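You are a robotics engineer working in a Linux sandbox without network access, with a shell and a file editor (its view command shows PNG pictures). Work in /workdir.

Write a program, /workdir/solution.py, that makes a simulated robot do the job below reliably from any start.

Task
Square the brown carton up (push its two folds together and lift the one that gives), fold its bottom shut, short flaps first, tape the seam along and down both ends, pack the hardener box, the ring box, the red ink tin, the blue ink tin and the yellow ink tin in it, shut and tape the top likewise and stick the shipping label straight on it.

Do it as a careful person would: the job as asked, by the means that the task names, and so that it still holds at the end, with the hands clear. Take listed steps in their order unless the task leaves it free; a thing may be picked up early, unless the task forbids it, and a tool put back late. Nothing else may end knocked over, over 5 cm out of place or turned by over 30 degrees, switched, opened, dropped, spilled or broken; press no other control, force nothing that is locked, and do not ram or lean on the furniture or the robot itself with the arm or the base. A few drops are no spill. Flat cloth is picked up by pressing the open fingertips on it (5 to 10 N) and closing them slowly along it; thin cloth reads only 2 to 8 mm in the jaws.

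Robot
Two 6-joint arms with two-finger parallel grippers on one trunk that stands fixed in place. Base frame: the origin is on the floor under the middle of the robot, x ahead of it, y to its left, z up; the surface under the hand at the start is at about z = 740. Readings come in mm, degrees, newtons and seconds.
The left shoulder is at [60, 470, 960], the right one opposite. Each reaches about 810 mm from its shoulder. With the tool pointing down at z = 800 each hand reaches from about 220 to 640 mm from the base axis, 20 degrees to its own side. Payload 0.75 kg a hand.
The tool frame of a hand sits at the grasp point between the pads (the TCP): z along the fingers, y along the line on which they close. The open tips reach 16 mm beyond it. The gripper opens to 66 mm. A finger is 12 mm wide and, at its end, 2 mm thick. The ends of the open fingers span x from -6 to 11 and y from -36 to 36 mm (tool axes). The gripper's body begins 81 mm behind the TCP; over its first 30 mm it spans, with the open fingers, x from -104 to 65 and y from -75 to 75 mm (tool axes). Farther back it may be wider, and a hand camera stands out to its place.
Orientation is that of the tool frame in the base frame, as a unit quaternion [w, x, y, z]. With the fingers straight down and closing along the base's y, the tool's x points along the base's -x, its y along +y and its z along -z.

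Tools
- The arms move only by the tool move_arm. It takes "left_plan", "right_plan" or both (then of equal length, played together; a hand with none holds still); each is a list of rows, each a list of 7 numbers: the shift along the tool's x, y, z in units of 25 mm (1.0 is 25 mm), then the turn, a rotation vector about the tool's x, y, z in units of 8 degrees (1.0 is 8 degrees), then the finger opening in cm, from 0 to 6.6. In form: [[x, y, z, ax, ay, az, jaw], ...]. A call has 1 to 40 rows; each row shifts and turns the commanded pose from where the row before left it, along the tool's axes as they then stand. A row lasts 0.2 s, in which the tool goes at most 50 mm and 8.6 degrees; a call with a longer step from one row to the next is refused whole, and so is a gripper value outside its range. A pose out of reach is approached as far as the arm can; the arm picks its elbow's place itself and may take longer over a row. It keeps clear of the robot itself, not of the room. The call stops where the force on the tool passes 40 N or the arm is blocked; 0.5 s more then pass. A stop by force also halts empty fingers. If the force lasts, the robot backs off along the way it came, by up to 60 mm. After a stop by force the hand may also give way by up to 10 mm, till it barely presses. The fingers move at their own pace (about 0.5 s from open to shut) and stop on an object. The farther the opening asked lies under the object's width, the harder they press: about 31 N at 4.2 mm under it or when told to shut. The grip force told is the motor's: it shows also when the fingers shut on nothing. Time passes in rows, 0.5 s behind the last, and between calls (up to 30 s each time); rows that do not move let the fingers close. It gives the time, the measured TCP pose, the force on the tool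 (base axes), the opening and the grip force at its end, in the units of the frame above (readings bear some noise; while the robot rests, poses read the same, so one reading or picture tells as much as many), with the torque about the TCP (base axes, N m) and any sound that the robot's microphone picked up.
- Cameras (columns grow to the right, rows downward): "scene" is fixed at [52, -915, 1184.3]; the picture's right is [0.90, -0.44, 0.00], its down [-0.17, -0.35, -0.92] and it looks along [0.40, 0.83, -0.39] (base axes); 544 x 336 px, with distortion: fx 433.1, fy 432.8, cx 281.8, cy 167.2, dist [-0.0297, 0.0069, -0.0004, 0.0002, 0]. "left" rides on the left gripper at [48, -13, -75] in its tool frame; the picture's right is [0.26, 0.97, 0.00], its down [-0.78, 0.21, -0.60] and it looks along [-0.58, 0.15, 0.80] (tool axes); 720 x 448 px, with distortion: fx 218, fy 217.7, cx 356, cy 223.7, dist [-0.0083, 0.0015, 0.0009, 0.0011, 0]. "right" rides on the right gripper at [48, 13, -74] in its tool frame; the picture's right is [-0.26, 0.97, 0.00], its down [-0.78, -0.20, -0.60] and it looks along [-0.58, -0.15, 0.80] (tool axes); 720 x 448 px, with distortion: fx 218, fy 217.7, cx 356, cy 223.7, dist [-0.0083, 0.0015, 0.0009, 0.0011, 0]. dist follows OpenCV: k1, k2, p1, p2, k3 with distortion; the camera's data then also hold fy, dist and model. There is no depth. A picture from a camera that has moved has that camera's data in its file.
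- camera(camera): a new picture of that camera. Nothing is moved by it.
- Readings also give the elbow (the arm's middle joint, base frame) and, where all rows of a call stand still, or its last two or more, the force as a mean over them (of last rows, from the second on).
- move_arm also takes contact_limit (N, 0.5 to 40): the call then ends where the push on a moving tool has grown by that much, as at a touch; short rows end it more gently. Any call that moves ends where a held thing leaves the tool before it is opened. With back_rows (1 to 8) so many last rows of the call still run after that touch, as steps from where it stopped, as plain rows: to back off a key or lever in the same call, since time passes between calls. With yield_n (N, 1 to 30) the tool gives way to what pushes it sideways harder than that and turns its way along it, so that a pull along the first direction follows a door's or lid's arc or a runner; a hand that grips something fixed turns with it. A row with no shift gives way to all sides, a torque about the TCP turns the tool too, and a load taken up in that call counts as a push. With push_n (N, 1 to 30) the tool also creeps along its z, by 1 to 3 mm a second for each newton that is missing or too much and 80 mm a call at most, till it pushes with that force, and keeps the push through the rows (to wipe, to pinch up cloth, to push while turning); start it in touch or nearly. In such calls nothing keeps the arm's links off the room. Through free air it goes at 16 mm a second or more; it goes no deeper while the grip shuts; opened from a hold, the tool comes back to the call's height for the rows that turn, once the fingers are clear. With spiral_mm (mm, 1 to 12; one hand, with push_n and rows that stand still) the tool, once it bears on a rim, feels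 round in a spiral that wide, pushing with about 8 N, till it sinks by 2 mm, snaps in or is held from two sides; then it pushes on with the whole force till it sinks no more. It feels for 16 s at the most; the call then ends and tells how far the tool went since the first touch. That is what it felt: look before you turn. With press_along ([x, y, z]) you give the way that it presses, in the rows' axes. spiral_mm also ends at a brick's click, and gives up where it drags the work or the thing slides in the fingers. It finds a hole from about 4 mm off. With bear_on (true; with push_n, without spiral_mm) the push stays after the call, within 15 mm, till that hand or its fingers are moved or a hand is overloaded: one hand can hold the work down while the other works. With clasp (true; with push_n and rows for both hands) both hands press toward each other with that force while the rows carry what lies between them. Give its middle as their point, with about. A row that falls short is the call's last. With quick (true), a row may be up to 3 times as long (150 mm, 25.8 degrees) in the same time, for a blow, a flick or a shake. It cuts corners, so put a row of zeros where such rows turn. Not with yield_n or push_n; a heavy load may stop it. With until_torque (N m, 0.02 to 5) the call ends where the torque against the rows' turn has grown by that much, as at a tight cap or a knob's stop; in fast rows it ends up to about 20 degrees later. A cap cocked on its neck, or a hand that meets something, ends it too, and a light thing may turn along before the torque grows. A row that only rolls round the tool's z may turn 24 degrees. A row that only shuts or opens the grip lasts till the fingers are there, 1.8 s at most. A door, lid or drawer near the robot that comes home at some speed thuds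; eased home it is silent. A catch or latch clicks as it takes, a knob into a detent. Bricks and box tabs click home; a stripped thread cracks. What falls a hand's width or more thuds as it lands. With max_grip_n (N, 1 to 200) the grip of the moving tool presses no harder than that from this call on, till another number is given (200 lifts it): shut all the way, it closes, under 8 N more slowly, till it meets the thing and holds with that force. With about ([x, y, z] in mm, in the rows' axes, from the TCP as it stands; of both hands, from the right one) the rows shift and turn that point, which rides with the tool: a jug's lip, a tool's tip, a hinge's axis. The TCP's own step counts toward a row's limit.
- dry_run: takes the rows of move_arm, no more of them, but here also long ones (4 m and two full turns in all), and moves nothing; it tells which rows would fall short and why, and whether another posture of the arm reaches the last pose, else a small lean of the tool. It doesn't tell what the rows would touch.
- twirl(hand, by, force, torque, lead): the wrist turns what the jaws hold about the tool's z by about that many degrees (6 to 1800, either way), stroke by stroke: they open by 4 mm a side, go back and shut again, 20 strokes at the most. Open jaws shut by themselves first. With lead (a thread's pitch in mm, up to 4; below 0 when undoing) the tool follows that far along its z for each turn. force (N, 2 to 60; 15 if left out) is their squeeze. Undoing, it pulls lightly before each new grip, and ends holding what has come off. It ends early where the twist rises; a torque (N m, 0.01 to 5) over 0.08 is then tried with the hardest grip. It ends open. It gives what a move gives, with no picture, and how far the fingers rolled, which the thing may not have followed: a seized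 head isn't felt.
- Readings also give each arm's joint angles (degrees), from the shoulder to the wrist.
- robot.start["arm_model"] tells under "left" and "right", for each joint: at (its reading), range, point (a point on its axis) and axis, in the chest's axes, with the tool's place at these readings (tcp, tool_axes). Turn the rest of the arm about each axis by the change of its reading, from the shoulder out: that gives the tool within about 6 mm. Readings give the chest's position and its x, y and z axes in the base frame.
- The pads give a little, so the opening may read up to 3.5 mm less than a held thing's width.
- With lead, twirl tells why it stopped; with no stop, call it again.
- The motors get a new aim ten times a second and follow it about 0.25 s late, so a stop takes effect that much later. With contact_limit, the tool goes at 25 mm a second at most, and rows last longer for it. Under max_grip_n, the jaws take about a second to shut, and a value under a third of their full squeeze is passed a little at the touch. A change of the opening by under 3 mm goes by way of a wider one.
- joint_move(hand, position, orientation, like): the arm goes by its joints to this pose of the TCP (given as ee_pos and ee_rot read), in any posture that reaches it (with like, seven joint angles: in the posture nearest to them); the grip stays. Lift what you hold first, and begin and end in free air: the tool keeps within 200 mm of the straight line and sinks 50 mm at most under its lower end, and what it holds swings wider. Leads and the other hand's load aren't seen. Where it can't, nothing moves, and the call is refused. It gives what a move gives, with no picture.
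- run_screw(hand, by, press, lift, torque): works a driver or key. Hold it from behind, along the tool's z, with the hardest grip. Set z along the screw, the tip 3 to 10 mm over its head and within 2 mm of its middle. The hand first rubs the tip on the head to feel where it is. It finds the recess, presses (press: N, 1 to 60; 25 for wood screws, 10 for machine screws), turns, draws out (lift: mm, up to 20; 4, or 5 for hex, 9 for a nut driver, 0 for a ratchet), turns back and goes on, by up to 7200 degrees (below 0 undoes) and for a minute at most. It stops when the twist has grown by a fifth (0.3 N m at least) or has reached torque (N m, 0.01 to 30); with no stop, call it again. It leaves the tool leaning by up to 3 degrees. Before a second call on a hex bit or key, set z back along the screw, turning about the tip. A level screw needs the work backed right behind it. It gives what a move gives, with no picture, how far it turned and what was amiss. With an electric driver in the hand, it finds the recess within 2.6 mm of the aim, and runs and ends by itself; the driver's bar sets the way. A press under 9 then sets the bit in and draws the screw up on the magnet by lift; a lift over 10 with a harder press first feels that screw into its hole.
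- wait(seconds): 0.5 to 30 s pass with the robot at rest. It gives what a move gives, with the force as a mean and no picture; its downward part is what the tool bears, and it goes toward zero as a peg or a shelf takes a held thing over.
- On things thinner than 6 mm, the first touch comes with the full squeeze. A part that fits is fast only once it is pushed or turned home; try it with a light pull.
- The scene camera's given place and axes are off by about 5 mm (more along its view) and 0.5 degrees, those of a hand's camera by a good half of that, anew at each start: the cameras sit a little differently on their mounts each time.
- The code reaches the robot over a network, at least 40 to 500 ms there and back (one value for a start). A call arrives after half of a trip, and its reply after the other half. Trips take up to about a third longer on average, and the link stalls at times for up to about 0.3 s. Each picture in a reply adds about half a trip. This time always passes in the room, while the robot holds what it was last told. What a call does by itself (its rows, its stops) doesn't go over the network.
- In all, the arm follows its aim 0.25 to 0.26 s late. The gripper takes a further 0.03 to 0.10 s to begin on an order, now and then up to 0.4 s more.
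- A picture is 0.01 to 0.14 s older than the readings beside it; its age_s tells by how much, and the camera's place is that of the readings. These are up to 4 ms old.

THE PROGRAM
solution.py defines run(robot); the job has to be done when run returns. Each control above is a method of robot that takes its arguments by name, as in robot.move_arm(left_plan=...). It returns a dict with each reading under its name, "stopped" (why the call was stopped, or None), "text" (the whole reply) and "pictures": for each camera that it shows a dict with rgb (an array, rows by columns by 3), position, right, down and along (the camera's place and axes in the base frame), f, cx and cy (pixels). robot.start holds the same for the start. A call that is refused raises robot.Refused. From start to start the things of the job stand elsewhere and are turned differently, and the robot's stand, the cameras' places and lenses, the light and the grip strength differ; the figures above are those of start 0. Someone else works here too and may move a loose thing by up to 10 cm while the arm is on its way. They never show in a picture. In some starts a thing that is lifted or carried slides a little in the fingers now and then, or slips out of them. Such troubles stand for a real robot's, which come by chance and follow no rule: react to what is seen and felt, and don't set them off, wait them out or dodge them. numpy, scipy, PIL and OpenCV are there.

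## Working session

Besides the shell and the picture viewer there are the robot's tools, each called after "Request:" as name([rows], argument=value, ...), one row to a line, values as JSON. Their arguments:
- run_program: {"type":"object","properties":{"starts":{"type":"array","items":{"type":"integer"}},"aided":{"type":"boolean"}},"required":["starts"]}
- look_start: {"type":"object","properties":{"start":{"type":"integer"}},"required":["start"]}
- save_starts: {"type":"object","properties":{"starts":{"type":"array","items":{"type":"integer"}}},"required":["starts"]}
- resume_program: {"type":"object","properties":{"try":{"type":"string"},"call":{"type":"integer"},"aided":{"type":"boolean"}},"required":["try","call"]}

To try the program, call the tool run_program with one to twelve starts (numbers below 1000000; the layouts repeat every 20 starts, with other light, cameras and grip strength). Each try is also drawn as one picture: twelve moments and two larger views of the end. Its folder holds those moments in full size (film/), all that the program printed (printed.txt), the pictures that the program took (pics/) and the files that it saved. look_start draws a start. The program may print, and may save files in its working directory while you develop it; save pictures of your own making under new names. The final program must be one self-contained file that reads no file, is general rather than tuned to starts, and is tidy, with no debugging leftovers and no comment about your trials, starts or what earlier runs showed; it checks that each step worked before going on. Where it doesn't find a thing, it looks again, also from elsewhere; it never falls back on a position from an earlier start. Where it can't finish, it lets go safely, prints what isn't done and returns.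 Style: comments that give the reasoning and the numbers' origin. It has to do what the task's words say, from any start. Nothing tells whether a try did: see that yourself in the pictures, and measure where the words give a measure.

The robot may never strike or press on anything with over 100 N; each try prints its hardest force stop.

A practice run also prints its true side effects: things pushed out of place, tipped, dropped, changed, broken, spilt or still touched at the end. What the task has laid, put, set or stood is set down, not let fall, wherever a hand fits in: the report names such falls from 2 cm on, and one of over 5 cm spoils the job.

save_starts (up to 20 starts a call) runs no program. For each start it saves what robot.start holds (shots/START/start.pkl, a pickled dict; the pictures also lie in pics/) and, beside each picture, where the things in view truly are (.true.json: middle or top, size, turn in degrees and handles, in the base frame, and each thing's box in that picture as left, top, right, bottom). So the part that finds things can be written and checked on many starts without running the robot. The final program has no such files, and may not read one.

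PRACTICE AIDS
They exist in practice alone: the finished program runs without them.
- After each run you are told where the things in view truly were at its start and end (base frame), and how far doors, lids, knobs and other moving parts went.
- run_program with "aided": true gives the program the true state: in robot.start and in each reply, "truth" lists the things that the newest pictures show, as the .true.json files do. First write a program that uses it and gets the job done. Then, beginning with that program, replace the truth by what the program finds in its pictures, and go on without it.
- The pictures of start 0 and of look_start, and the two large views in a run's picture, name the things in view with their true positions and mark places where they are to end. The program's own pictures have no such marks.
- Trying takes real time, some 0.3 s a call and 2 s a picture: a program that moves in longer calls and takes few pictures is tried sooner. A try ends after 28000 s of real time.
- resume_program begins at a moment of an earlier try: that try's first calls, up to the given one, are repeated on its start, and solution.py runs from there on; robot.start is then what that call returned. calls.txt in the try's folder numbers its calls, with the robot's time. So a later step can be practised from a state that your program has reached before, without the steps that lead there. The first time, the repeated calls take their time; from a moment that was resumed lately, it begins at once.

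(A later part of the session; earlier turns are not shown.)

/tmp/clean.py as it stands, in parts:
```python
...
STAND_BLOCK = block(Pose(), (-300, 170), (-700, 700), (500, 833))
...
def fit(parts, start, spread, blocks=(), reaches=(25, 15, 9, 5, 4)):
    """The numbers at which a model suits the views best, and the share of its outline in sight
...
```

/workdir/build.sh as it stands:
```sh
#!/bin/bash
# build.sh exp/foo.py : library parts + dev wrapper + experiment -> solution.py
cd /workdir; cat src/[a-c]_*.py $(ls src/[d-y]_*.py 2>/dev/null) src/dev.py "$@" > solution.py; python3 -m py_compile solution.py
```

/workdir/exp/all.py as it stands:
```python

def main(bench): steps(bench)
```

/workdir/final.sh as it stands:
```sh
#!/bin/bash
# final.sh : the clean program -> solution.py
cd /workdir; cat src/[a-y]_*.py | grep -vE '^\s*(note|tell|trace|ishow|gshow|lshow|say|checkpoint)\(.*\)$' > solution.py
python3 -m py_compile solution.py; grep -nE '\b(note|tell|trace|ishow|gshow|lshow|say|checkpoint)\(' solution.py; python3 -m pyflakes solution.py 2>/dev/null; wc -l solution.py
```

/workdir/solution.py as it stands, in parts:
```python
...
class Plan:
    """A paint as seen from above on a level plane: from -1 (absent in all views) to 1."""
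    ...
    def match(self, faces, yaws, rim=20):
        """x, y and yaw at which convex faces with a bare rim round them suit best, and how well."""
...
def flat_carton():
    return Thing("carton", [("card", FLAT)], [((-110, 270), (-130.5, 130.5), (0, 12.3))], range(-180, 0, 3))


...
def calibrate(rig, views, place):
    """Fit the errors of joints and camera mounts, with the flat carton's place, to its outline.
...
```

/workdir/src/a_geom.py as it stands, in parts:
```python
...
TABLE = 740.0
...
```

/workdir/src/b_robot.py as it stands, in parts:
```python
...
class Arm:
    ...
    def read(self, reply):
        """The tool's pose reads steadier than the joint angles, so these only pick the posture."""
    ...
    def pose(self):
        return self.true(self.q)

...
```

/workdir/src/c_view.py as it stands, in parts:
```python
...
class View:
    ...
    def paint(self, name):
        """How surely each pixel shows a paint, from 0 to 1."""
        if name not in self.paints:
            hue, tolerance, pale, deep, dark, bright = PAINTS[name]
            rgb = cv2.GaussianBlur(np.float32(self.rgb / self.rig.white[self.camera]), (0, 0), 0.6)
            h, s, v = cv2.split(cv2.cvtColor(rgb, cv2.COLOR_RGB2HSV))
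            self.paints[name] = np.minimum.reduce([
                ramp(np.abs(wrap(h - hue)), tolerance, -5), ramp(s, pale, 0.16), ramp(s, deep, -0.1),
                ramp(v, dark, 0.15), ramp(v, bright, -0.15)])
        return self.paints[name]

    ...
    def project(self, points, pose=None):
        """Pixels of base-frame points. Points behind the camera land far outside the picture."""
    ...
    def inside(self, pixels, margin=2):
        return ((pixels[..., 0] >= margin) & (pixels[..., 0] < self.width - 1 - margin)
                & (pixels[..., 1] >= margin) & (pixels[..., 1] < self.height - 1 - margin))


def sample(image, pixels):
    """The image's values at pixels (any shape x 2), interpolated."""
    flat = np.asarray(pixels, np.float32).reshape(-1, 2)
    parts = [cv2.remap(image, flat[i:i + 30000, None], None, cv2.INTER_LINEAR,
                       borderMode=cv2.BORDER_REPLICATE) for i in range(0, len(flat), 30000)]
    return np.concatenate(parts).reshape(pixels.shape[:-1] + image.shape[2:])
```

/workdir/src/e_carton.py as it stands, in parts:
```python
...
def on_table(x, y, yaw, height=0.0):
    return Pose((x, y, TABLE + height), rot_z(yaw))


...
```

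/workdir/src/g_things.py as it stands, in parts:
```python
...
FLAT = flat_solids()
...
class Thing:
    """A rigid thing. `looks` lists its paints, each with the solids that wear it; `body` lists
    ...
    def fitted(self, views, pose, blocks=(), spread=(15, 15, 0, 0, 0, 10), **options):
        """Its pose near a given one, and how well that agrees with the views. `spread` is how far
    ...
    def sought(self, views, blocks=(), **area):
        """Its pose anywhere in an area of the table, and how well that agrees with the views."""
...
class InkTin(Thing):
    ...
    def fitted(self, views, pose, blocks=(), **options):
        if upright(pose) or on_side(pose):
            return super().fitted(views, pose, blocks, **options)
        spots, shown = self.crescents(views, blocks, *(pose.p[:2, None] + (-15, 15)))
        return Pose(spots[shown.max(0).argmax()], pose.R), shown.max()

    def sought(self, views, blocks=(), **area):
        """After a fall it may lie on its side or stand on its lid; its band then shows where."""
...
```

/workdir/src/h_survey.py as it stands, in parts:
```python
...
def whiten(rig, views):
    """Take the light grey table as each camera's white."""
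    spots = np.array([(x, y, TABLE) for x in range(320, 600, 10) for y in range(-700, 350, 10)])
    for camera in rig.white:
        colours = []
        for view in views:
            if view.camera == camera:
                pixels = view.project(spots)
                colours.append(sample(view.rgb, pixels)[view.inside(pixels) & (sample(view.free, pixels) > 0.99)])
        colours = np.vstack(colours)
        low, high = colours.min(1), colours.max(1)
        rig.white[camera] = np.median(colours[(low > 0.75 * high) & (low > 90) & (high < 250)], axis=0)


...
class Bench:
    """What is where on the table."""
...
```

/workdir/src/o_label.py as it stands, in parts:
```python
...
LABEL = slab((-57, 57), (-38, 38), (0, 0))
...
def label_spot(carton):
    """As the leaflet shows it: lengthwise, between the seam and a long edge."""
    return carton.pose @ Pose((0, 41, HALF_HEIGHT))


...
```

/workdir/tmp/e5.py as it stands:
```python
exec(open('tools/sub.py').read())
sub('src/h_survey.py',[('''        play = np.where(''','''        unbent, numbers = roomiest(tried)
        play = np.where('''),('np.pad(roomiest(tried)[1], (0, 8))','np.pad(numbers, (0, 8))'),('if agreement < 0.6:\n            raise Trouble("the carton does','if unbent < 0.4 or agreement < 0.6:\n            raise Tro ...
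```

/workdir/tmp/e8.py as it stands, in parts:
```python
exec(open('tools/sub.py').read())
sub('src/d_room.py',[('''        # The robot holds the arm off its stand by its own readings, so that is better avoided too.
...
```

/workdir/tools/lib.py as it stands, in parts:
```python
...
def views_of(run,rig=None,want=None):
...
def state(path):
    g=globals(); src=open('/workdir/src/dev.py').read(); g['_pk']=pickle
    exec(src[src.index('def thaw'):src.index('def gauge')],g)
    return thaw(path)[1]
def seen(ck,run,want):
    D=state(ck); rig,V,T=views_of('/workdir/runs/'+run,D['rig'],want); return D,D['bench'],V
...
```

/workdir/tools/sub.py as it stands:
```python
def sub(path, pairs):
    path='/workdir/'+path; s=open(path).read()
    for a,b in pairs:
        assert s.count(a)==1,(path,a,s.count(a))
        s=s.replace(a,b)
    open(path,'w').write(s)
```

View /workdir/tmp/m.png

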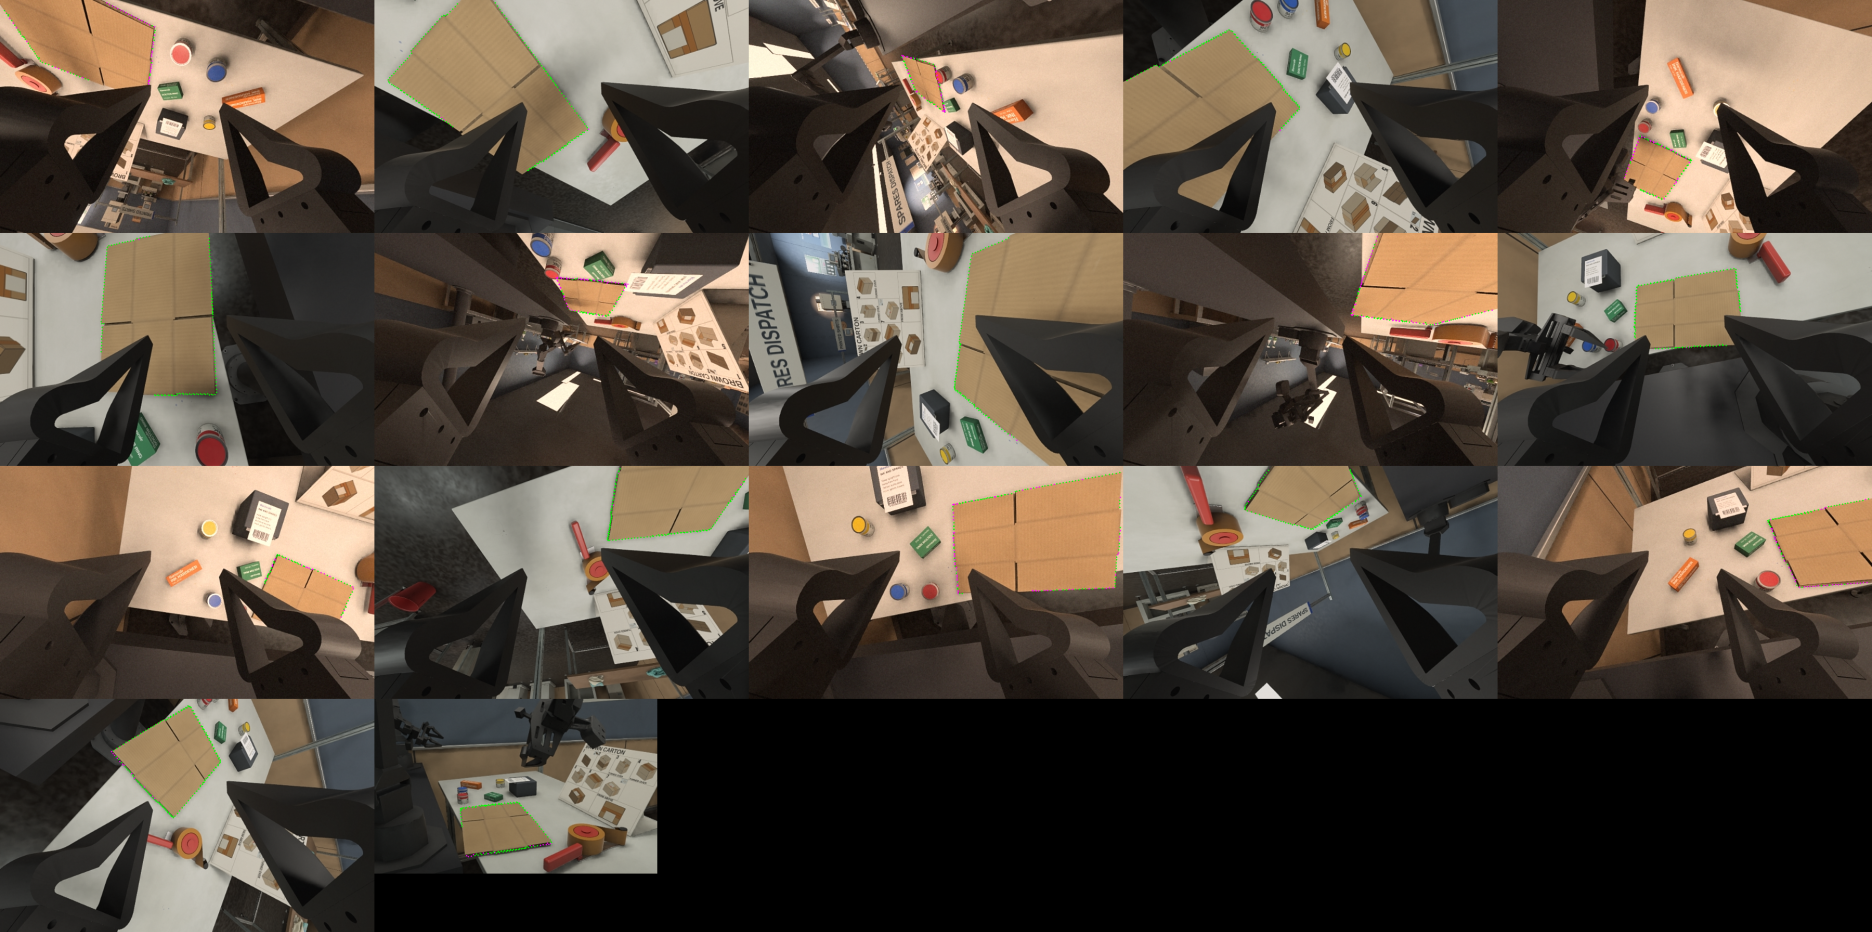

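```bash
cd /workdir && cat > tmp/f6.py <<'EOF'
exec(open('tools/lib.py').read())
spots = np.array([(x, y, TABLE) for x in range(320, 600, 10) for y in range(-700, 350, 10)])
rows=[]
for p in sorted(glob.glob('runs/10[014]*/ck_survey.pkl'))+sorted(glob.glob('runs/0[89]*/ck_survey.pkl')):
    run=p.split('/')[1]
    try: D,b,V=seen(run+'/ck_survey.pkl',run,list(range(26)))
    except Exception as e: continue
    for camera in b.rig.white:
        C=[]
        for view in V:
            if view.camera == camera:
                pixels = view.project(spots)
                C.append(sample(view.rgb, pixels)[view.inside(pixels) & (sample(view.free, pixels) > 0.99)])
        if not C: continue
        C=np.vstack(C).astype(float); low, high = C.min(1), C.max(1)
        m=(low > 0.75 * high) & (low > 90) & (high < 250); old=np.median(C[m],0)
        K=C[(low>70)&(high<250)]; blue=K[:,2]/K[:,0]; m2=np.abs(blue/np.percentile(blue,70)-1)<0.07
        new=np.median(K[m2],0)
        rows.append((old.min()/old.max(),run,camera,old,new,m.mean(),m2.sum()/len(C),(high>=250).mean()))
rows.sort(key=lambda r:r[0]); print(len(rows))
for r in rows[:8]: print('%.2f'%r[0],*r[1:5],'%.2f %.2f %.2f'%r[5:])
print()
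for r in sorted(rows,key=lambda r:-np.abs(r[3]-r[4]).max())[:8]: print('%.2f'%r[0],*r[1:5],'%.2f %.2f %.2f'%r[5:])
print()
for r in sorted(rows,key=lambda r:r[6])[:4]+sorted(rows,key=lambda r:-r[7])[:4]+sorted(rows,key=lambda r:r[3].min())[:4]: print('%.2f'%r[0],*r[1:5],'%.2f %.2f %.2f'%r[5:])
EOF
time python3 tmp/f6.py
```

```text
282
0.78 097_start86 left [198. 182. 155.] [197. 181. 154.] 0.46 0.46 0.00
0.80 104_start152 left [210. 192. 168.] [209. 191. 168.] 0.37 0.38 0.03
0.80 097_start91 left [202. 190. 162.] [224. 192. 164.] 0.02 0.39 0.12
0.82 100_start113 scene [198. 186. 162.] [198. 186. 162.] 0.31 0.31 0.01
0.82 082_start53 right [194. 180. 160.] [195. 180. 161.] 0.41 0.40 0.01
0.83 098_start100 right [207. 188. 171.] [207. 188. 171.] 0.50 0.49 0.00
0.83 097_start86 scene [194. 182. 161.] [195. 183. 161.] 0.47 0.46 0.00
0.83 098_start95 right [185. 172. 154.] [185. 172. 154.] 0.45 0.46 0.00

0.97 101_start121 scene [227. 231. 223.] [186.5 163.5 125. ] 0.26 0.05 0.00
0.80 097_start91 left [202. 190. 162.] [224. 192. 164.] 0.02 0.39 0.12
0.92 088_start43 scene [189. 202. 206.] [191. 207. 211.] 0.43 0.36 0.00
0.94 097_start87 scene [210. 212. 199.] [210. 215. 203.] 0.55 0.52 0.00
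0.95 089_start74 left [209. 219. 214.] [211. 222. 218.] 0.39 0.35 0.01
0.95 097_start93 left [211. 211. 200.] [212. 213. 203.] 0.41 0.38 0.03
0.96 090_start77 left [232. 229. 222.] [234. 231. 225.] 0.36 0.33 0.12
0.96 090_start68 left [209. 218. 218.] [210. 220. 221.] 0.47 0.42 0.03

0.97 101_start121 scene [227. 231. 223.] [186.5 163.5 125. ] 0.26 0.05 0.00
0.92 098_start99 left [229. 224. 211.] [230. 224. 213.] 0.27 0.24 0.18
0.83 097_start80 left [234. 222. 195.] [235. 222. 195.] 0.26 0.25 0.34
0.95 090_start68 scene [174. 168. 165.] [174. 170. 166.] 0.30 0.28 0.00
0.83 097_start80 left [234. 222. 195.] [235. 222. 195.] 0.26 0.25 0.34
0.86 082_start36 left [228. 218. 195.] [228. 218. 195.] 0.34 0.32 0.27
0.92 098_start99 left [229. 224. 211.] [230. 224. 213.] 0.27 0.24 0.18
0.94 100_start107 left [229. 230. 217.] [231. 232. 219.] 0.48 0.45 0.15
0.88 089_start56 scene [139. 135. 123.] [139. 135. 122.] 0.67 0.68 0.00
0.86 097_start83 scene [159. 152. 137.] [159. 152. 137.] 0.58 0.58 0.00
0.92 097_start91 scene [157. 156. 144.] [157. 156. 145.] 0.47 0.46 0.00
0.87 098_start89 scene [167. 161. 145.] [167. 161. 145.] 0.64 0.63 0.00
real	0m34.578s
user	0m32.601s
sys	0m0.584s
```

```bash
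cd /workdir && sed -i 's|K=C\[(low>70)&(high<250)\]; blue=K\[:,2\]/K\[:,0\]; m2=.*|K=C[(low>90)\&(high<250)]; blue=K[:,2]/K[:,0]; m2=blue>0.86*np.percentile(blue,88)|' tmp/f6.py && python3 tmp/f6.py | sed -n 10,24p
```

```text
0.80 097_start91 left [202. 190. 162.] [223. 191. 163.] 0.02 0.41 0.12
0.92 088_start43 scene [189. 202. 206.] [190. 205. 209.] 0.43 0.40 0.00
0.80 104_start152 left [210. 192. 168.] [208. 190. 167.] 0.37 0.40 0.03
0.83 097_start80 left [234. 222. 195.] [232. 220. 193.] 0.26 0.28 0.34
0.84 101_start104 scene [222. 214. 186.] [221. 213. 184.] 0.34 0.36 0.00
0.94 097_start93 scene [204. 202. 191.] [202.  201.  189.5] 0.32 0.33 0.02
0.95 089_start74 left [209. 219. 214.] [210. 220. 216.] 0.39 0.38 0.01
0.96 089_start59 right [200. 208. 205.] [200. 209. 207.] 0.50 0.48 0.00

0.97 101_start121 scene [227. 231. 223.] [227. 231. 223.] 0.26 0.25 0.00
0.92 098_start99 left [229. 224. 211.] [229. 223. 211.] 0.27 0.27 0.18
0.83 097_start80 left [234. 222. 195.] [232. 220. 193.] 0.26 0.28 0.34
0.95 090_start68 scene [174. 168. 165.] [174. 169. 165.] 0.30 0.29 0.00
0.83 097_start80 left [234. 222. 195.] [232. 220. 193.] 0.26 0.28 0.34
```

```bash
cd /workdir && cat > tmp/f7.py <<'EOF'
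exec(open('tools/lib.py').read())
import re
for run in sys.argv[1:]:
    txt=open(f'runs/{run}/dev.txt').read()
    nf=int(re.findall(r'\[(\d+) \d+s\]  \. label feeder',txt)[-1]); nl=int(re.findall(r'\[(\d+) \d+s\]  \. label \d',txt)[-1])
    D,b0,V=seen(run+'/ck_survey.pkl',run,list(range(26))+[n-k for n in (nf,nl) for k in range(3)])
    F=[v for v in V if nf-3<v.n<=nf]; L=[v for v in V if v.n>nf]; V=[v for v in V if v.n<=25]
    rig=b0.rig; whiten(rig,V); x0=b0.carton.pose.p[0]
    _,cal=fit(lambda n:[(V,'card',[on_table(*n)@s for s in FLAT])],b0.carton.place,[1,1,.3],[STAND_BLOCK],reaches=(4,))
    b=Bench(rig); e=state(run+'/ck_pressed.pkl')['bench']
    left, right, back = dict(y=(-250, 560)), dict(x=(130, 850), y=(-850, -250)), dict(x=(x0 + 170, 950))
    print(run,int(cal*100),[int(100*t.sought(V,**a)[1]) for t,a in [(b.leaflet, back), (b.feeder, left),(b.gun, right), *[(i, left) for i in b.items]]],
      'close %.2f'%b.feeder.fitted(F,e.feeder.pose)[1],'label %.2f'%Thing("label", [("light", [LABEL])], [], (0, 180)).fitted(L,label_spot(e.carton))[1],flush=True)
EOF
go(){ (python3 tmp/f7.py 097_start91 097_start80 097_start86 > tmp/a0.txt & python3 tmp/f7.py 098_start99 100_start107 101_start104 > tmp/a1.txt; wait); cat tmp/a0.txt tmp/a1.txt; echo; }; go
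python3 - <<'EOF'
exec(open('tools/sub.py').read())
sub('src/h_survey.py',[('''        low, high = colours.min(1), colours.max(1)
        rig.white[camera] = np.median(colours[(low > 0.75 * high) & (low > 90) & (high < 250)], axis=0)
''','''        colours = colours[(colours.min(1) > 90) & (colours.max(1) < 250)]
        blueness = colours[:, 2] / colours[:, 0]        # whatever the light, the card has a third less of it
        rig.white[camera] = np.median(colours[blueness > 0.86 * np.percentile(blueness, 88)], axis=0)
''')])
EOF
go
python3 - <<'EOF'
exec(open('tools/sub.py').read())
sub('src/c_view.py',[('''            rgb = cv2.GaussianBlur(np.float32(self.rgb / self.rig.white[self.camera]), (0, 0), 0.6)
            h, s, v = cv2.split(cv2.cvtColor(rgb, cv2.COLOR_RGB2HSV))
''','''            rgb = np.float32(self.rgb / self.rig.white[self.camera])
            rgb = np.where(self.rgb > 248, rgb.max(2, keepdims=True), rgb)      # overexposed white stays white
            h, s, v = cv2.split(cv2.cvtColor(cv2.GaussianBlur(rgb, (0, 0), 0.6), cv2.COLOR_RGB2HSV))
''')])
EOF
go
```

```text
097_start91 92 [80, 73, 73, 81, 78, 79, 77, 91] close 0.63 label 0.85
097_start80 91 [76, 66, 71, 86, 79, 69, 77, 72] close 0.55 label 0.80
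097_start86 95 [75, 77, 76, 95, 88, 67, 76, 89] close 0.83 label 0.94
098_start99 90 [78, 77, 70, 95, 83, 74, 80, 95] close 0.73 label 0.80
100_start107 92 [68, 73, 68, 89, 77, 90, 52, 73] close 0.63 label 0.97
101_start104 95 [77, 78, 76, 94, 86, 83, 62, 94] close 0.77 label 0.95

097_start91 95 [81, 70, 75, 98, 82, 73, 64, 86] close 0.68 label 0.87
097_start80 91 [76, 66, 71, 86, 79, 69, 76, 71] close 0.55 label 0.80
097_start86 96 [75, 77, 76, 95, 88, 66, 76, 89] close 0.83 label 0.94
098_start99 90 [78, 77, 69, 95, 83, 74, 79, 95] close 0.73 label 0.80
100_start107 92 [68, 72, 68, 88, 77, 90, 51, 74] close 0.63 label 0.97
101_start104 95 [77, 78, 75, 94, 86, 83, 62, 94] close 0.77 label 0.95

097_start91 95 [81, 74, 74, 98, 82, 78, 63, 86] close 0.66 label 0.87
097_start80 91 [76, 71, 71, 86, 79, 80, 76, 71] close 0.54 label 0.80
097_start86 96 [75, 77, 76, 95, 88, 74, 76, 89] close 0.83 label 0.94
098_start99 90 [78, 77, 69, 95, 83, 76, 89, 95] close 0.73 label 0.80
100_start107 92 [68, 73, 68, 88, 77, 90, 51, 74] close 0.63 label 0.97
101_start104 95 [77, 78, 75, 94, 86, 83, 62, 94] close 0.77 label 0.95
```

```bash
cd /workdir && cat > tmp/f8.py <<'EOF'
exec(open('tools/lib.py').read())
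for run in sys.argv[1:]:
    rig,V,T=views_of('/workdir/runs/'+run,want=range(26)); whiten(rig,V)
    place,_=Plan(V,"card",TABLE+10).match(FLAT,flat_carton().yaws)
    print(run,calibrate(rig,V,place),rig.left.offsets,state(run+'/ck_survey.pkl')['rig'].left.offsets)
EOF
(python3 tmp/f8.py 097_start91 097_start80 104_start152 & (./build.sh exp/all.py; timeout 200 python3 tools/mock.py -q 3 | tail -4); wait); ./final.sh; awk 'length>120' solution.py; python3 -m pyflakes solution.py 2>&1 | head; grep -n "note(\|tell(\|say(\|trace(" solution.py; cp solution.py keep/clean_109.py; wc solution.py
```

```text
097_start91 (array([ 389.7, -196.2,  -99.8]), np.float64(0.9354561101549054)) [ 0.8 -0.2 -0.  -2.6 -0.1 -0.9] [ 0.8  0.  -0.2 -2.6 -0.2 -0.9]
097_start80 (array([ 349.2, -193.8,  -80.9]), np.float64(0.8989237248479176)) [ 1.2 -0.9  0.5 -4.4  0.5  0.6] [ 1.2 -0.8  0.5 -4.4  0.5  0.6]
104_start152 (array([ 479.9, -116.6,  -89.5]), np.float64(0.9362061681453316)) [-0.7 -0.6  0.2  1.4  0.8 -1.7] [-0.7 -0.6  0.2  1.4  0.8 -1.7]
    low: way in 5.3
    low: take blue ink tin 5.1
done
3 mock: robot time 827 s, 340 calls, 157 pics, cpu 73.5 s
3188 solution.py
python3.13: No module named pyflakes
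  3188  20174 157659 solution.py
```

Request:
run_program(starts=[152,153,164,165,166,167,168,169,170,171,172,173])

```text
start 152: the program ran to its end; ended at 1139 s after 677 calls; force stops 0; side effects: none; picture: runs/109_start152/film.png
truly, at the start (base frame, mm): hardener box middle [488.0, 245.0, 756.0], turned 80.0 degrees; brown carton inside top [435.0, -120.0, 823.0], turned -90.0 degrees; ring box middle [475.0, 65.0, 752.0], turned -86.0 degrees; ink tin middle [372.0, 55.0, 760.0], turned -2.0 degrees; ink tin middle [378.0, 140.0, 760.0], turned -2.0 degrees; ink tin middle [370.0, 224.0, 760.0], turned -2.0 degrees; shipping label middle [620.0, 110.0, 815.0], turned -90.0 degrees; brown carton left bottom flap middle [393.0, -90.0, 748.0], turned to 0.0 degrees (shut 90.0, open 0.0); brown carton front bottom flap middle [389.0, -120.0, 742.0], turned to 0.0 degrees (shut 90.0, open 0.0); brown carton left wall middle [480.0, -90.0, 748.0], turned to 2.0 degrees (shut 90.0, open 0.0); brown carton back bottom flap middle [389.0, -280.0, 751.0], turned to 0.0 degrees (shut 90.0, open 0.0); brown carton right bottom flap middle [393.0, -310.0, 745.0], turned to -0.0 degrees (shut 90.0, open 0.0); brown carton back wall middle [480.0, -280.0, 751.0], turned to 178.0 degrees (shut 90.0, open 0.0); brown carton left top flap middle [567.0, -90.0, 748.0], turned to 0.0 degrees (shut 90.0, open 0.0); brown carton right wall middle [480.0, -310.0, 745.0], turned to 2.0 degrees (shut 90.0, open 0.0); brown carton front top flap middle [571.0, -120.0, 742.0], turned to 0.0 degrees (shut 90.0, open 0.0)
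truly, at the end (base frame, mm): brown carton middle [362.0, -151.0, 792.0], turned 154.0 degrees; shipping label middle [414.0, -40.0, 845.0], turned -116.0 degrees; brown carton front top flap middle [380.0, -114.0, 843.0], turned to 90.4 degrees (shut 90.0, open 0.0); brown carton left top flap middle [462.0, -108.0, 836.0], turned to 94.8 degrees (shut 90.0, open 0.0); brown carton back top flap middle [417.0, -41.0, 843.0], turned to 90.5 degrees (shut 90.0, open 0.0); brown carton right top flap middle [334.0, -46.0, 835.0], turned to 96.0 degrees (shut 90.0, open 0.0); brown carton left wall middle [499.0, -126.0, 792.0], turned to 90.3 degrees (shut 90.0, open 0.0); brown carton right wall middle [298.0, -28.0, 792.0], turned to 90.3 degrees (shut 90.0, open 0.0); brown carton back wall middle [435.0, -4.0, 792.0], turned to 89.7 degrees (shut 90.0, open 0.0); brown carton front bottom flap middle [380.0, -114.0, 742.0], turned to 90.0 degrees (shut 90.0, open 0.0)
truly, parts that move: brown carton left bottom flap turns from 90 (shut) to 0 (open) degrees: 0 at the start, 0 to 167.3 on the way, 89.8 at the end; brown carton front bottom flap turns from 90 (shut) to 0 (open) degrees: 0 at the start, -1.5 to 90.7 on the way, 90 at the end; brown carton left wall turns from 90 (shut) to 0 (open) degrees: 2 at the start, 2 to 113.9 on the way, 90.3 at the end; brown carton back bottom flap turns from 90 (shut) to 0 (open) degrees: 0 at the start, -1.5 to 90.8 on the way, 90.1 at the end; brown carton right bottom flap turns from 90 (shut) to 0 (open) degrees: -0 at the start, -0 to 165.6 on the way, 89.8 at the end; brown carton back wall turns from 90 (shut) to 0 (open) degrees: 178 at the start, 45 to 178 on the way, 89.7 at the end; brown carton left top flap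 turns from 90 (shut) to 0 (open) degrees: 0 at the start, 0 to 160.1 on the way, 94.8 at the end; brown carton right wall turns from 90 (shut) to 0 (open) degrees: 2 at the start, 2 to 135 on the way, 90.3 at the end
Trouble: an arm was stopped on its way (stopped in row 8 (right hand): the held thing left the tool; the commanded pose is now the measured one).
Trouble: the red ink tin slipped out of the hand.
The carton is packed, taped at bottom and top, and labelled.

start 153: the program ran to its end; ended at 1111 s after 675 calls; force stops 0; side effects: none; picture: runs/109_start153/film.png
truly, at the start (base frame, mm): brown carton middle [385.0, -213.0, 742.0], turned -72.0 degrees; hardener box middle [375.0, 151.0, 756.0], turned -86.0 degrees; brown carton inside top [343.0, -227.0, 823.0], turned -72.0 degrees; ring box middle [403.0, 7.0, 752.0], turned 100.0 degrees; ink tin middle [302.0, 32.0, 760.0], turned 6.0 degrees; ink tin middle [480.0, 153.0, 760.0], turned -160.0 degrees; ink tin middle [288.0, 199.0, 760.0], turned 2.0 degrees; shipping label middle [525.0, 30.0, 815.0], turned -108.0 degrees; brown carton left wall middle [376.0, -184.0, 748.0], turned to 2.0 degrees (shut 90.0, open 0.0); brown carton left bottom flap middle [293.0, -212.0, 748.0], turned to 0.0 degrees (shut 90.0, open 0.0); brown carton left top flap middle [459.0, -157.0, 748.0], turned to 0.0 degrees (shut 90.0, open 0.0); brown carton front bottom flap middle [299.0, -241.0, 742.0], turned to 0.0 degrees (shut 90.0, open 0.0); brown carton front top flap middle [472.0, -184.0, 742.0], turned to 0.0 degrees (shut 90.0, open 0.0); label feeder middle [550.0, 22.0, 777.0], turned -108.0 degrees; brown carton back wall middle [435.0, -365.0, 751.0], turned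 to 178.0 degrees (shut 90.0, open 0.0); brown carton back bottom flap middle [348.0, -393.0, 751.0], turned to 0.0 degrees (shut 90.0, open 0.0)
truly, at the end (base frame, mm): brown carton middle [336.0, -163.0, 792.0], turned 151.0 degrees; shipping label middle [392.0, -55.0, 845.0], turned -118.0 degrees; brown carton front top flap middle [356.0, -128.0, 843.0], turned to 90.3 degrees (shut 90.0, open 0.0); brown carton left top flap middle [437.0, -126.0, 838.0], turned to 91.4 degrees (shut 90.0, open 0.0); brown carton back top flap middle [393.0, -54.0, 843.0], turned to 90.4 degrees (shut 90.0, open 0.0); brown carton right top flap middle [312.0, -56.0, 835.0], turned to 96.3 degrees (shut 90.0, open 0.0); brown carton left wall middle [473.0, -144.0, 792.0], turned to 89.1 degrees (shut 90.0, open 0.0); brown carton right wall middle [276.0, -37.0, 792.0], turned to 89.1 degrees (shut 90.0, open 0.0); brown carton back wall middle [413.0, -19.0, 792.0], turned to 90.9 degrees (shut 90.0, open 0.0); label feeder middle [550.0, 22.0, 777.0], turned -108.0 degrees
truly, parts that move: brown carton left wall turns from 90 (shut) to 0 (open) degrees: 2 at the start, 2 to 135 on the way, 89.1 at the end; brown carton left bottom flap turns from 90 (shut) to 0 (open) degrees: 0 at the start, 0 to 164.9 on the way, 89.8 at the end; brown carton left top flap turns from 90 (shut) to 0 (open) degrees: 0 at the start, 0 to 146.1 on the way, 91.4 at the end; brown carton front bottom flap turns from 90 (shut) to 0 (open) degrees: 0 at the start, -1.5 to 90.7 on the way, 90 at the end; brown carton front top flap turns from 90 (shut) to 0 (open) degrees: 0 at the start, -55.6 to 90.5 on the way, 90.3 at the end; brown carton back wall turns from 90 (shut) to 0 (open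) degrees: 178 at the start, 45 to 178 on the way, 90.9 at the end; brown carton back bottom flap turns from 90 (shut) to 0 (open) degrees: 0 at the start, -1.5 to 90.7 on the way, 90.3 at the end; brown carton back top flap turns from 90 (shut) to 0 (open) degrees: 0 at the start, -54.8 to 90.6 on the way, 90.4 at the end
Trouble: an arm was stopped on its way (stopped in row 11 (left hand): the held thing left the tool; the commanded pose is now the measured one).
Trouble: the yellow ink tin slipped out of the hand.
The carton is packed, taped at bottom and top, and labelled.

start 164: the program ran to its end; ended at 1190 s after 605 calls; force stops 0; side effects: none; picture: runs/109_start164/film.png
truly, at the start (base frame, mm): brown carton middle [380.0, -120.0, 742.0], turned -90.0 degrees; hardener box middle [410.0, 270.0, 756.0], turned -79.0 degrees; brown carton inside top [335.0, -120.0, 823.0], turned -90.0 degrees; ring box middle [417.0, 52.0, 752.0], turned -160.0 degrees; ink tin middle [311.0, 64.0, 760.0], turned -128.0 degrees; ink tin middle [278.0, 140.0, 760.0], turned -2.0 degrees; ink tin middle [495.0, 233.0, 760.0], turned 157.0 degrees; shipping label middle [520.0, 110.0, 815.0], turned -90.0 degrees; brown carton left bottom flap middle [293.0, -90.0, 748.0], turned to 0.0 degrees (shut 90.0, open 0.0); brown carton left wall middle [380.0, -90.0, 748.0], turned to 2.0 degrees (shut 90.0, open 0.0); brown carton front bottom flap middle [289.0, -120.0, 742.0], turned to 0.0 degrees (shut 90.0, open 0.0); brown carton left top flap middle [467.0, -90.0, 748.0], turned to 0.0 degrees (shut 90.0, open 0.0); brown carton back bottom flap middle [289.0, -280.0, 751.0], turned to 0.0 degrees (shut 90.0, open 0.0); brown carton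 front top flap middle [471.0, -120.0, 742.0], turned to 0.0 degrees (shut 90.0, open 0.0); brown carton back wall middle [380.0, -280.0, 751.0], turned to 178.0 degrees (shut 90.0, open 0.0); brown carton right bottom flap middle [293.0, -310.0, 745.0], turned to -0.0 degrees (shut 90.0, open 0.0)
truly, at the end (base frame, mm): brown carton middle [326.0, -160.0, 792.0], turned 152.0 degrees; shipping label middle [378.0, -52.0, 845.0], turned -117.0 degrees; brown carton front top flap middle [345.0, -124.0, 843.0], turned to 90.2 degrees (shut 90.0, open 0.0); brown carton left top flap middle [425.0, -121.0, 838.0], turned to 91.2 degrees (shut 90.0, open 0.0); brown carton right top flap middle [300.0, -53.0, 836.0], turned to 94.5 degrees (shut 90.0, open 0.0); brown carton back top flap middle [380.0, -49.0, 843.0], turned to 90.4 degrees (shut 90.0, open 0.0); brown carton left wall middle [462.0, -138.0, 792.0], turned to 88.4 degrees (shut 90.0, open 0.0); brown carton right wall middle [263.0, -35.0, 792.0], turned to 88.4 degrees (shut 90.0, open 0.0); brown carton back wall middle [399.0, -13.0, 792.0], turned to 91.6 degrees (shut 90.0, open 0.0); brown carton front bottom flap middle [345.0, -124.0, 742.0], turned to 90.0 degrees (shut 90.0, open 0.0); label feeder middle [546.0, 110.0, 777.0], turned -90.0 degrees
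truly, parts that move: brown carton left bottom flap turns from 90 (shut) to 0 (open) degrees: 0 at the start, 0 to 166.6 on the way, 89.7 at the end; brown carton left wall turns from 90 (shut) to 0 (open) degrees: 2 at the start, 2 to 135 on the way, 88.4 at the end; brown carton front bottom flap turns from 90 (shut) to 0 (open) degrees: 0 at the start, -0.1 to 90.7 on the way, 90 at the end; brown carton left top flap turns from 90 (shut) to 0 (open) degrees: 0 at the start, 0 to 146.3 on the way, 91.2 at the end; brown carton back bottom flap turns from 90 (shut) to 0 (open) degrees: 0 at the start, 0 to 90.6 on the way, 90 at the end; brown carton front top flap turns from 90 (shut) to 0 (open) degrees: 0 at the start, -55.6 to 90.4 on the way, 90.2 at the end; brown carton back wall turns from 90 (shut) to 0 (open) degrees: 178 at the start, 45 to 178 on the way, 91.6 at the end; brown carton right bottom flap turns from 90 (shut) to 0 (open) degrees: -0 at the start, -0 to 164.6 on the way, 89.8 at the end
The carton is packed, taped at bottom and top, and labelled.

start 165: the program ran to its end; ended at 1066 s after 618 calls; force stops 0; side effects: none; picture: runs/109_start165/film.png
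truly, at the start (base frame, mm): brown carton middle [418.0, -175.0, 742.0], turned -86.0 degrees; hardener box middle [475.0, 177.0, 756.0], turned 3.0 degrees; brown carton inside top [374.0, -178.0, 823.0], turned -86.0 degrees; ring box middle [422.0, 48.0, 752.0], turned 141.0 degrees; ink tin middle [396.0, 284.0, 760.0], turned 80.0 degrees; ink tin middle [320.0, 50.0, 760.0], turned -17.0 degrees; ink tin middle [317.0, 174.0, 760.0], turned 1.0 degrees; shipping label middle [601.0, 44.0, 815.0], turned -56.0 degrees; brown carton left bottom flap middle [329.0, -151.0, 748.0], turned to 0.0 degrees (shut 90.0, open 0.0); brown carton left wall middle [416.0, -145.0, 748.0], turned to 2.0 degrees (shut 90.0, open 0.0); brown carton front bottom flap middle [327.0, -181.0, 742.0], turned to 0.0 degrees (shut 90.0, open 0.0); brown carton left top flap middle [503.0, -139.0, 748.0], turned to 0.0 degrees (shut 90.0, open 0.0); brown carton back bottom flap middle [338.0, -341.0, 751.0], turned to 0.0 degrees (shut 90.0, open 0.0); brown carton front top flap middle [509.0, -169.0, 742.0], turned to 0.0 degrees (shut 90.0, open 0.0); brown carton back wall middle [429.0, -334.0, 751.0], turned to 178.0 degrees (shut 90.0, open 0.0); brown carton right bottom flap middle [344.0, -371.0, 745.0], turned to -0.0 degrees (shut 90.0, open 0.0)
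truly, at the end (base frame, mm): brown carton middle [331.0, -160.0, 792.0], turned 151.0 degrees; shipping label middle [385.0, -53.0, 845.0], turned -119.0 degrees; brown carton front top flap middle [351.0, -124.0, 843.0], turned to 90.3 degrees (shut 90.0, open 0.0); brown carton left top flap middle [434.0, -123.0, 838.0], turned to 91.4 degrees (shut 90.0, open 0.0); brown carton right top flap middle [309.0, -55.0, 836.0], turned to 93.8 degrees (shut 90.0, open 0.0); brown carton back top flap middle [392.0, -53.0, 843.0], turned to 90.4 degrees (shut 90.0, open 0.0); brown carton right wall middle [274.0, -35.0, 792.0], turned to 90.6 degrees (shut 90.0, open 0.0); brown carton left wall middle [470.0, -143.0, 792.0], turned to 90.6 degrees (shut 90.0, open 0.0); brown carton back wall middle [412.0, -18.0, 792.0], turned to 89.4 degrees (shut 90.0, open 0.0)
truly, parts that move: brown carton left bottom flap turns from 90 (shut) to 0 (open) degrees: 0 at the start, 0 to 165.9 on the way, 89.8 at the end; brown carton left wall turns from 90 (shut) to 0 (open) degrees: 2 at the start, 2 to 114.3 on the way, 90.6 at the end; brown carton front bottom flap turns from 90 (shut) to 0 (open) degrees: 0 at the start, -1.5 to 90.7 on the way, 90 at the end; brown carton left top flap turns from 90 (shut) to 0 (open) degrees: 0 at the start, 0 to 146.2 on the way, 91.4 at the end; brown carton back bottom flap turns from 90 (shut) to 0 (open) degrees: 0 at the start, -1.5 to 90.7 on the way, 90 at the end; brown carton front top flap turns from 90 (shut) to 0 (open) degrees: 0 at the start, -57.1 to 90.5 on the way, 90.3 at the end; brown carton back wall turns from 90 (shut) to 0 (open) degrees: 178 at the start, 45 to 178 on the way, 89.4 at the end; brown carton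 right bottom flap turns from 90 (shut) to 0 (open) degrees: -0 at the start, -0 to 164.2 on the way, 89.7 at the end
The carton is packed, taped at bottom and top, and labelled.

start 166: the program ran to its end; ended at 1040 s after 650 calls; force stops 0; side effects: none; picture: runs/109_start166/film.png
truly, at the start (base frame, mm): brown carton middle [382.0, -168.0, 742.0], turned -93.0 degrees; hardener box middle [512.0, 222.0, 756.0], turned -172.0 degrees; brown carton inside top [337.0, -166.0, 823.0], turned -93.0 degrees; ring box middle [400.0, 57.0, 752.0], turned 172.0 degrees; ink tin middle [279.0, 18.0, 760.0], turned 4.0 degrees; ink tin middle [373.0, 180.0, 760.0], turned 121.0 degrees; ink tin middle [268.0, 118.0, 760.0], turned -4.0 degrees; shipping label middle [555.0, 69.0, 815.0], turned -83.0 degrees; brown carton left bottom flap middle [296.0, -134.0, 748.0], turned to 0.0 degrees (shut 90.0, open 0.0); brown carton left wall middle [383.0, -138.0, 748.0], turned to 2.0 degrees (shut 90.0, open 0.0); brown carton front bottom flap middle [291.0, -164.0, 742.0], turned to 0.0 degrees (shut 90.0, open 0.0); brown carton left top flap middle [471.0, -142.0, 748.0], turned to 0.0 degrees (shut 90.0, open 0.0); brown carton front top flap middle [473.0, -172.0, 742.0], turned to 0.0 degrees (shut 90.0, open 0.0); brown carton back bottom flap middle [283.0, -323.0, 751.0], turned to 0.0 degrees (shut 90.0, open 0.0); brown carton back wall middle [374.0, -328.0, 751.0], turned to 178.0 degrees (shut 90.0, open 0.0); brown carton right bottom flap middle [286.0, -354.0, 745.0], turned to -0.0 degrees (shut 90.0, open 0.0)
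truly, at the end (base frame, mm): brown carton middle [326.0, -175.0, 792.0], turned 148.0 degrees; shipping label middle [389.0, -68.0, 845.0], turned -121.0 degrees; brown carton front top flap middle [347.0, -141.0, 843.0], turned to 90.2 degrees (shut 90.0, open 0.0); brown carton left top flap middle [427.0, -143.0, 839.0], turned to 90.4 degrees (shut 90.0, open 0.0); brown carton back top flap middle [387.0, -68.0, 843.0], turned to 90.3 degrees (shut 90.0, open 0.0); brown carton right top flap middle [307.0, -66.0, 836.0], turned to 94.5 degrees (shut 90.0, open 0.0); brown carton left wall middle [462.0, -163.0, 792.0], turned to 88.3 degrees (shut 90.0, open 0.0); brown carton right wall middle [272.0, -46.0, 792.0], turned to 88.3 degrees (shut 90.0, open 0.0); brown carton back wall middle [408.0, -34.0, 792.0], turned to 91.7 degrees (shut 90.0, open 0.0); brown carton front bottom flap middle [347.0, -141.0, 742.0], turned to 90.0 degrees (shut 90.0, open 0.0); label feeder middle [581.0, 73.0, 777.0], turned -83.0 degrees
truly, parts that move: brown carton left bottom flap turns from 90 (shut) to 0 (open) degrees: 0 at the start, 0 to 163.2 on the way, 89.7 at the end; brown carton left wall turns from 90 (shut) to 0 (open) degrees: 2 at the start, 2 to 135 on the way, 88.3 at the end; brown carton front bottom flap turns from 90 (shut) to 0 (open) degrees: 0 at the start, -0.5 to 90.4 on the way, 90 at the end; brown carton left top flap turns from 90 (shut) to 0 (open) degrees: 0 at the start, 0 to 146.3 on the way, 90.4 at the end; brown carton front top flap turns from 90 (shut) to 0 (open) degrees: 0 at the start, -56.7 to 90.4 on the way, 90.2 at the end; brown carton back bottom flap turns from 90 (shut) to 0 (open) degrees: 0 at the start, 0 to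 90.6 on the way, 90 at the end; brown carton back wall turns from 90 (shut) to 0 (open) degrees: 178 at the start, 45 to 178 on the way, 91.7 at the end; brown carton right bottom flap turns from 90 (shut) to 0 (open) degrees: -0 at the start, -0 to 163.9 on the way, 89.8 at the end
The carton is packed, taped at bottom and top, and labelled.

start 167: the program ran to its end; ended at 1486 s after 761 calls; force stops 0; side effects: none; picture: runs/109_start167/film.png
truly, at the start (base frame, mm): brown carton middle [289.0, -205.0, 742.0], turned -62.0 degrees; hardener box middle [343.0, 114.0, 756.0], turned -18.0 degrees; brown carton inside top [249.0, -225.0, 823.0], turned -62.0 degrees; ring box middle [349.0, 8.0, 752.0], turned 50.0 degrees; ink tin middle [244.0, 2.0, 760.0], turned -32.0 degrees; ink tin middle [232.0, 141.0, 760.0], turned -4.0 degrees; ink tin middle [460.0, 165.0, 760.0], turned 34.0 degrees; shipping label middle [513.0, 24.0, 815.0], turned -104.0 degrees; brown carton back top flap middle [444.0, -304.0, 751.0], turned to 0.0 degrees (shut 90.0, open 0.0); brown carton right top flap middle [455.0, -332.0, 745.0], turned to -0.0 degrees (shut 90.0, open 0.0); brown carton back wall middle [363.0, -346.0, 751.0], turned to 178.0 degrees (shut 90.0, open 0.0); brown carton right wall middle [377.0, -373.0, 745.0], turned to 2.0 degrees (shut 90.0, open 0.0); brown carton front top flap middle [370.0, -162.0, 742.0], turned to 0.0 degrees (shut 90.0, open 0.0); brown carton left top flap middle [352.0, -137.0, 748.0], turned to 0.0 degrees (shut 90.0, open 0.0); label feeder middle [538.0, 18.0, 777.0], turned -104.0 degrees; brown carton back bottom flap middle [282.0, -389.0, 751.0], turned to 0.0 degrees (shut 90.0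, open 0.0)
truly, at the end (base frame, mm): brown carton middle [333.0, -165.0, 792.0], turned 153.0 degrees; shipping label middle [388.0, -53.0, 845.0], turned -117.0 degrees; brown carton front top flap middle [351.0, -129.0, 843.0], turned to 90.2 degrees (shut 90.0, open 0.0); brown carton left top flap middle [434.0, -124.0, 839.0], turned to 90.0 degrees (shut 90.0, open 0.0); brown carton back top flap middle [389.0, -55.0, 843.0], turned to 90.3 degrees (shut 90.0, open 0.0); brown carton right top flap middle [306.0, -60.0, 838.0], turned to 92.2 degrees (shut 90.0, open 0.0); brown carton left wall middle [470.0, -142.0, 792.0], turned to 90.1 degrees (shut 90.0, open 0.0); brown carton right wall middle [270.0, -41.0, 792.0], turned to 90.1 degrees (shut 90.0, open 0.0); brown carton back wall middle [407.0, -19.0, 792.0], turned to 89.9 degrees (shut 90.0, open 0.0); brown carton front bottom flap middle [351.0, -129.0, 742.0], turned to 90.0 degrees (shut 90.0, open 0.0); label feeder middle [538.0, 18.0, 777.0], turned -104.0 degrees
truly, parts that move: brown carton back top flap turns from 90 (shut) to 0 (open) degrees: 0 at the start, -53.7 to 90.5 on the way, 90.3 at the end; brown carton right top flap turns from 90 (shut) to 0 (open) degrees: -0 at the start, -0 to 163.3 on the way, 92.2 at the end; brown carton back wall turns from 90 (shut) to 0 (open) degrees: 178 at the start, 45 to 178 on the way, 89.9 at the end; brown carton right wall turns from 90 (shut) to 0 (open) degrees: 2 at the start, 2 to 135 on the way, 90.1 at the end; brown carton front top flap turns from 90 (shut) to 0 (open) degrees: 0 at the start, -54.7 to 90.5 on the way, 90.2 at the end; brown carton left top flap turns from 90 (shut) to 0 (open) degrees: 0 at the start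, 0 to 146.2 on the way, 90 at the end; brown carton back bottom flap turns from 90 (shut) to 0 (open) degrees: 0 at the start, -1.5 to 90.7 on the way, 90 at the end; brown carton left wall turns from 90 (shut) to 0 (open) degrees: 2 at the start, 2 to 135 on the way, 90.1 at the end
The carton is packed, taped at bottom and top, and labelled.

start 168: the program ran to its end; ended at 1154 s after 671 calls; force stops 0; side effects: none; picture: runs/109_start168/film.png
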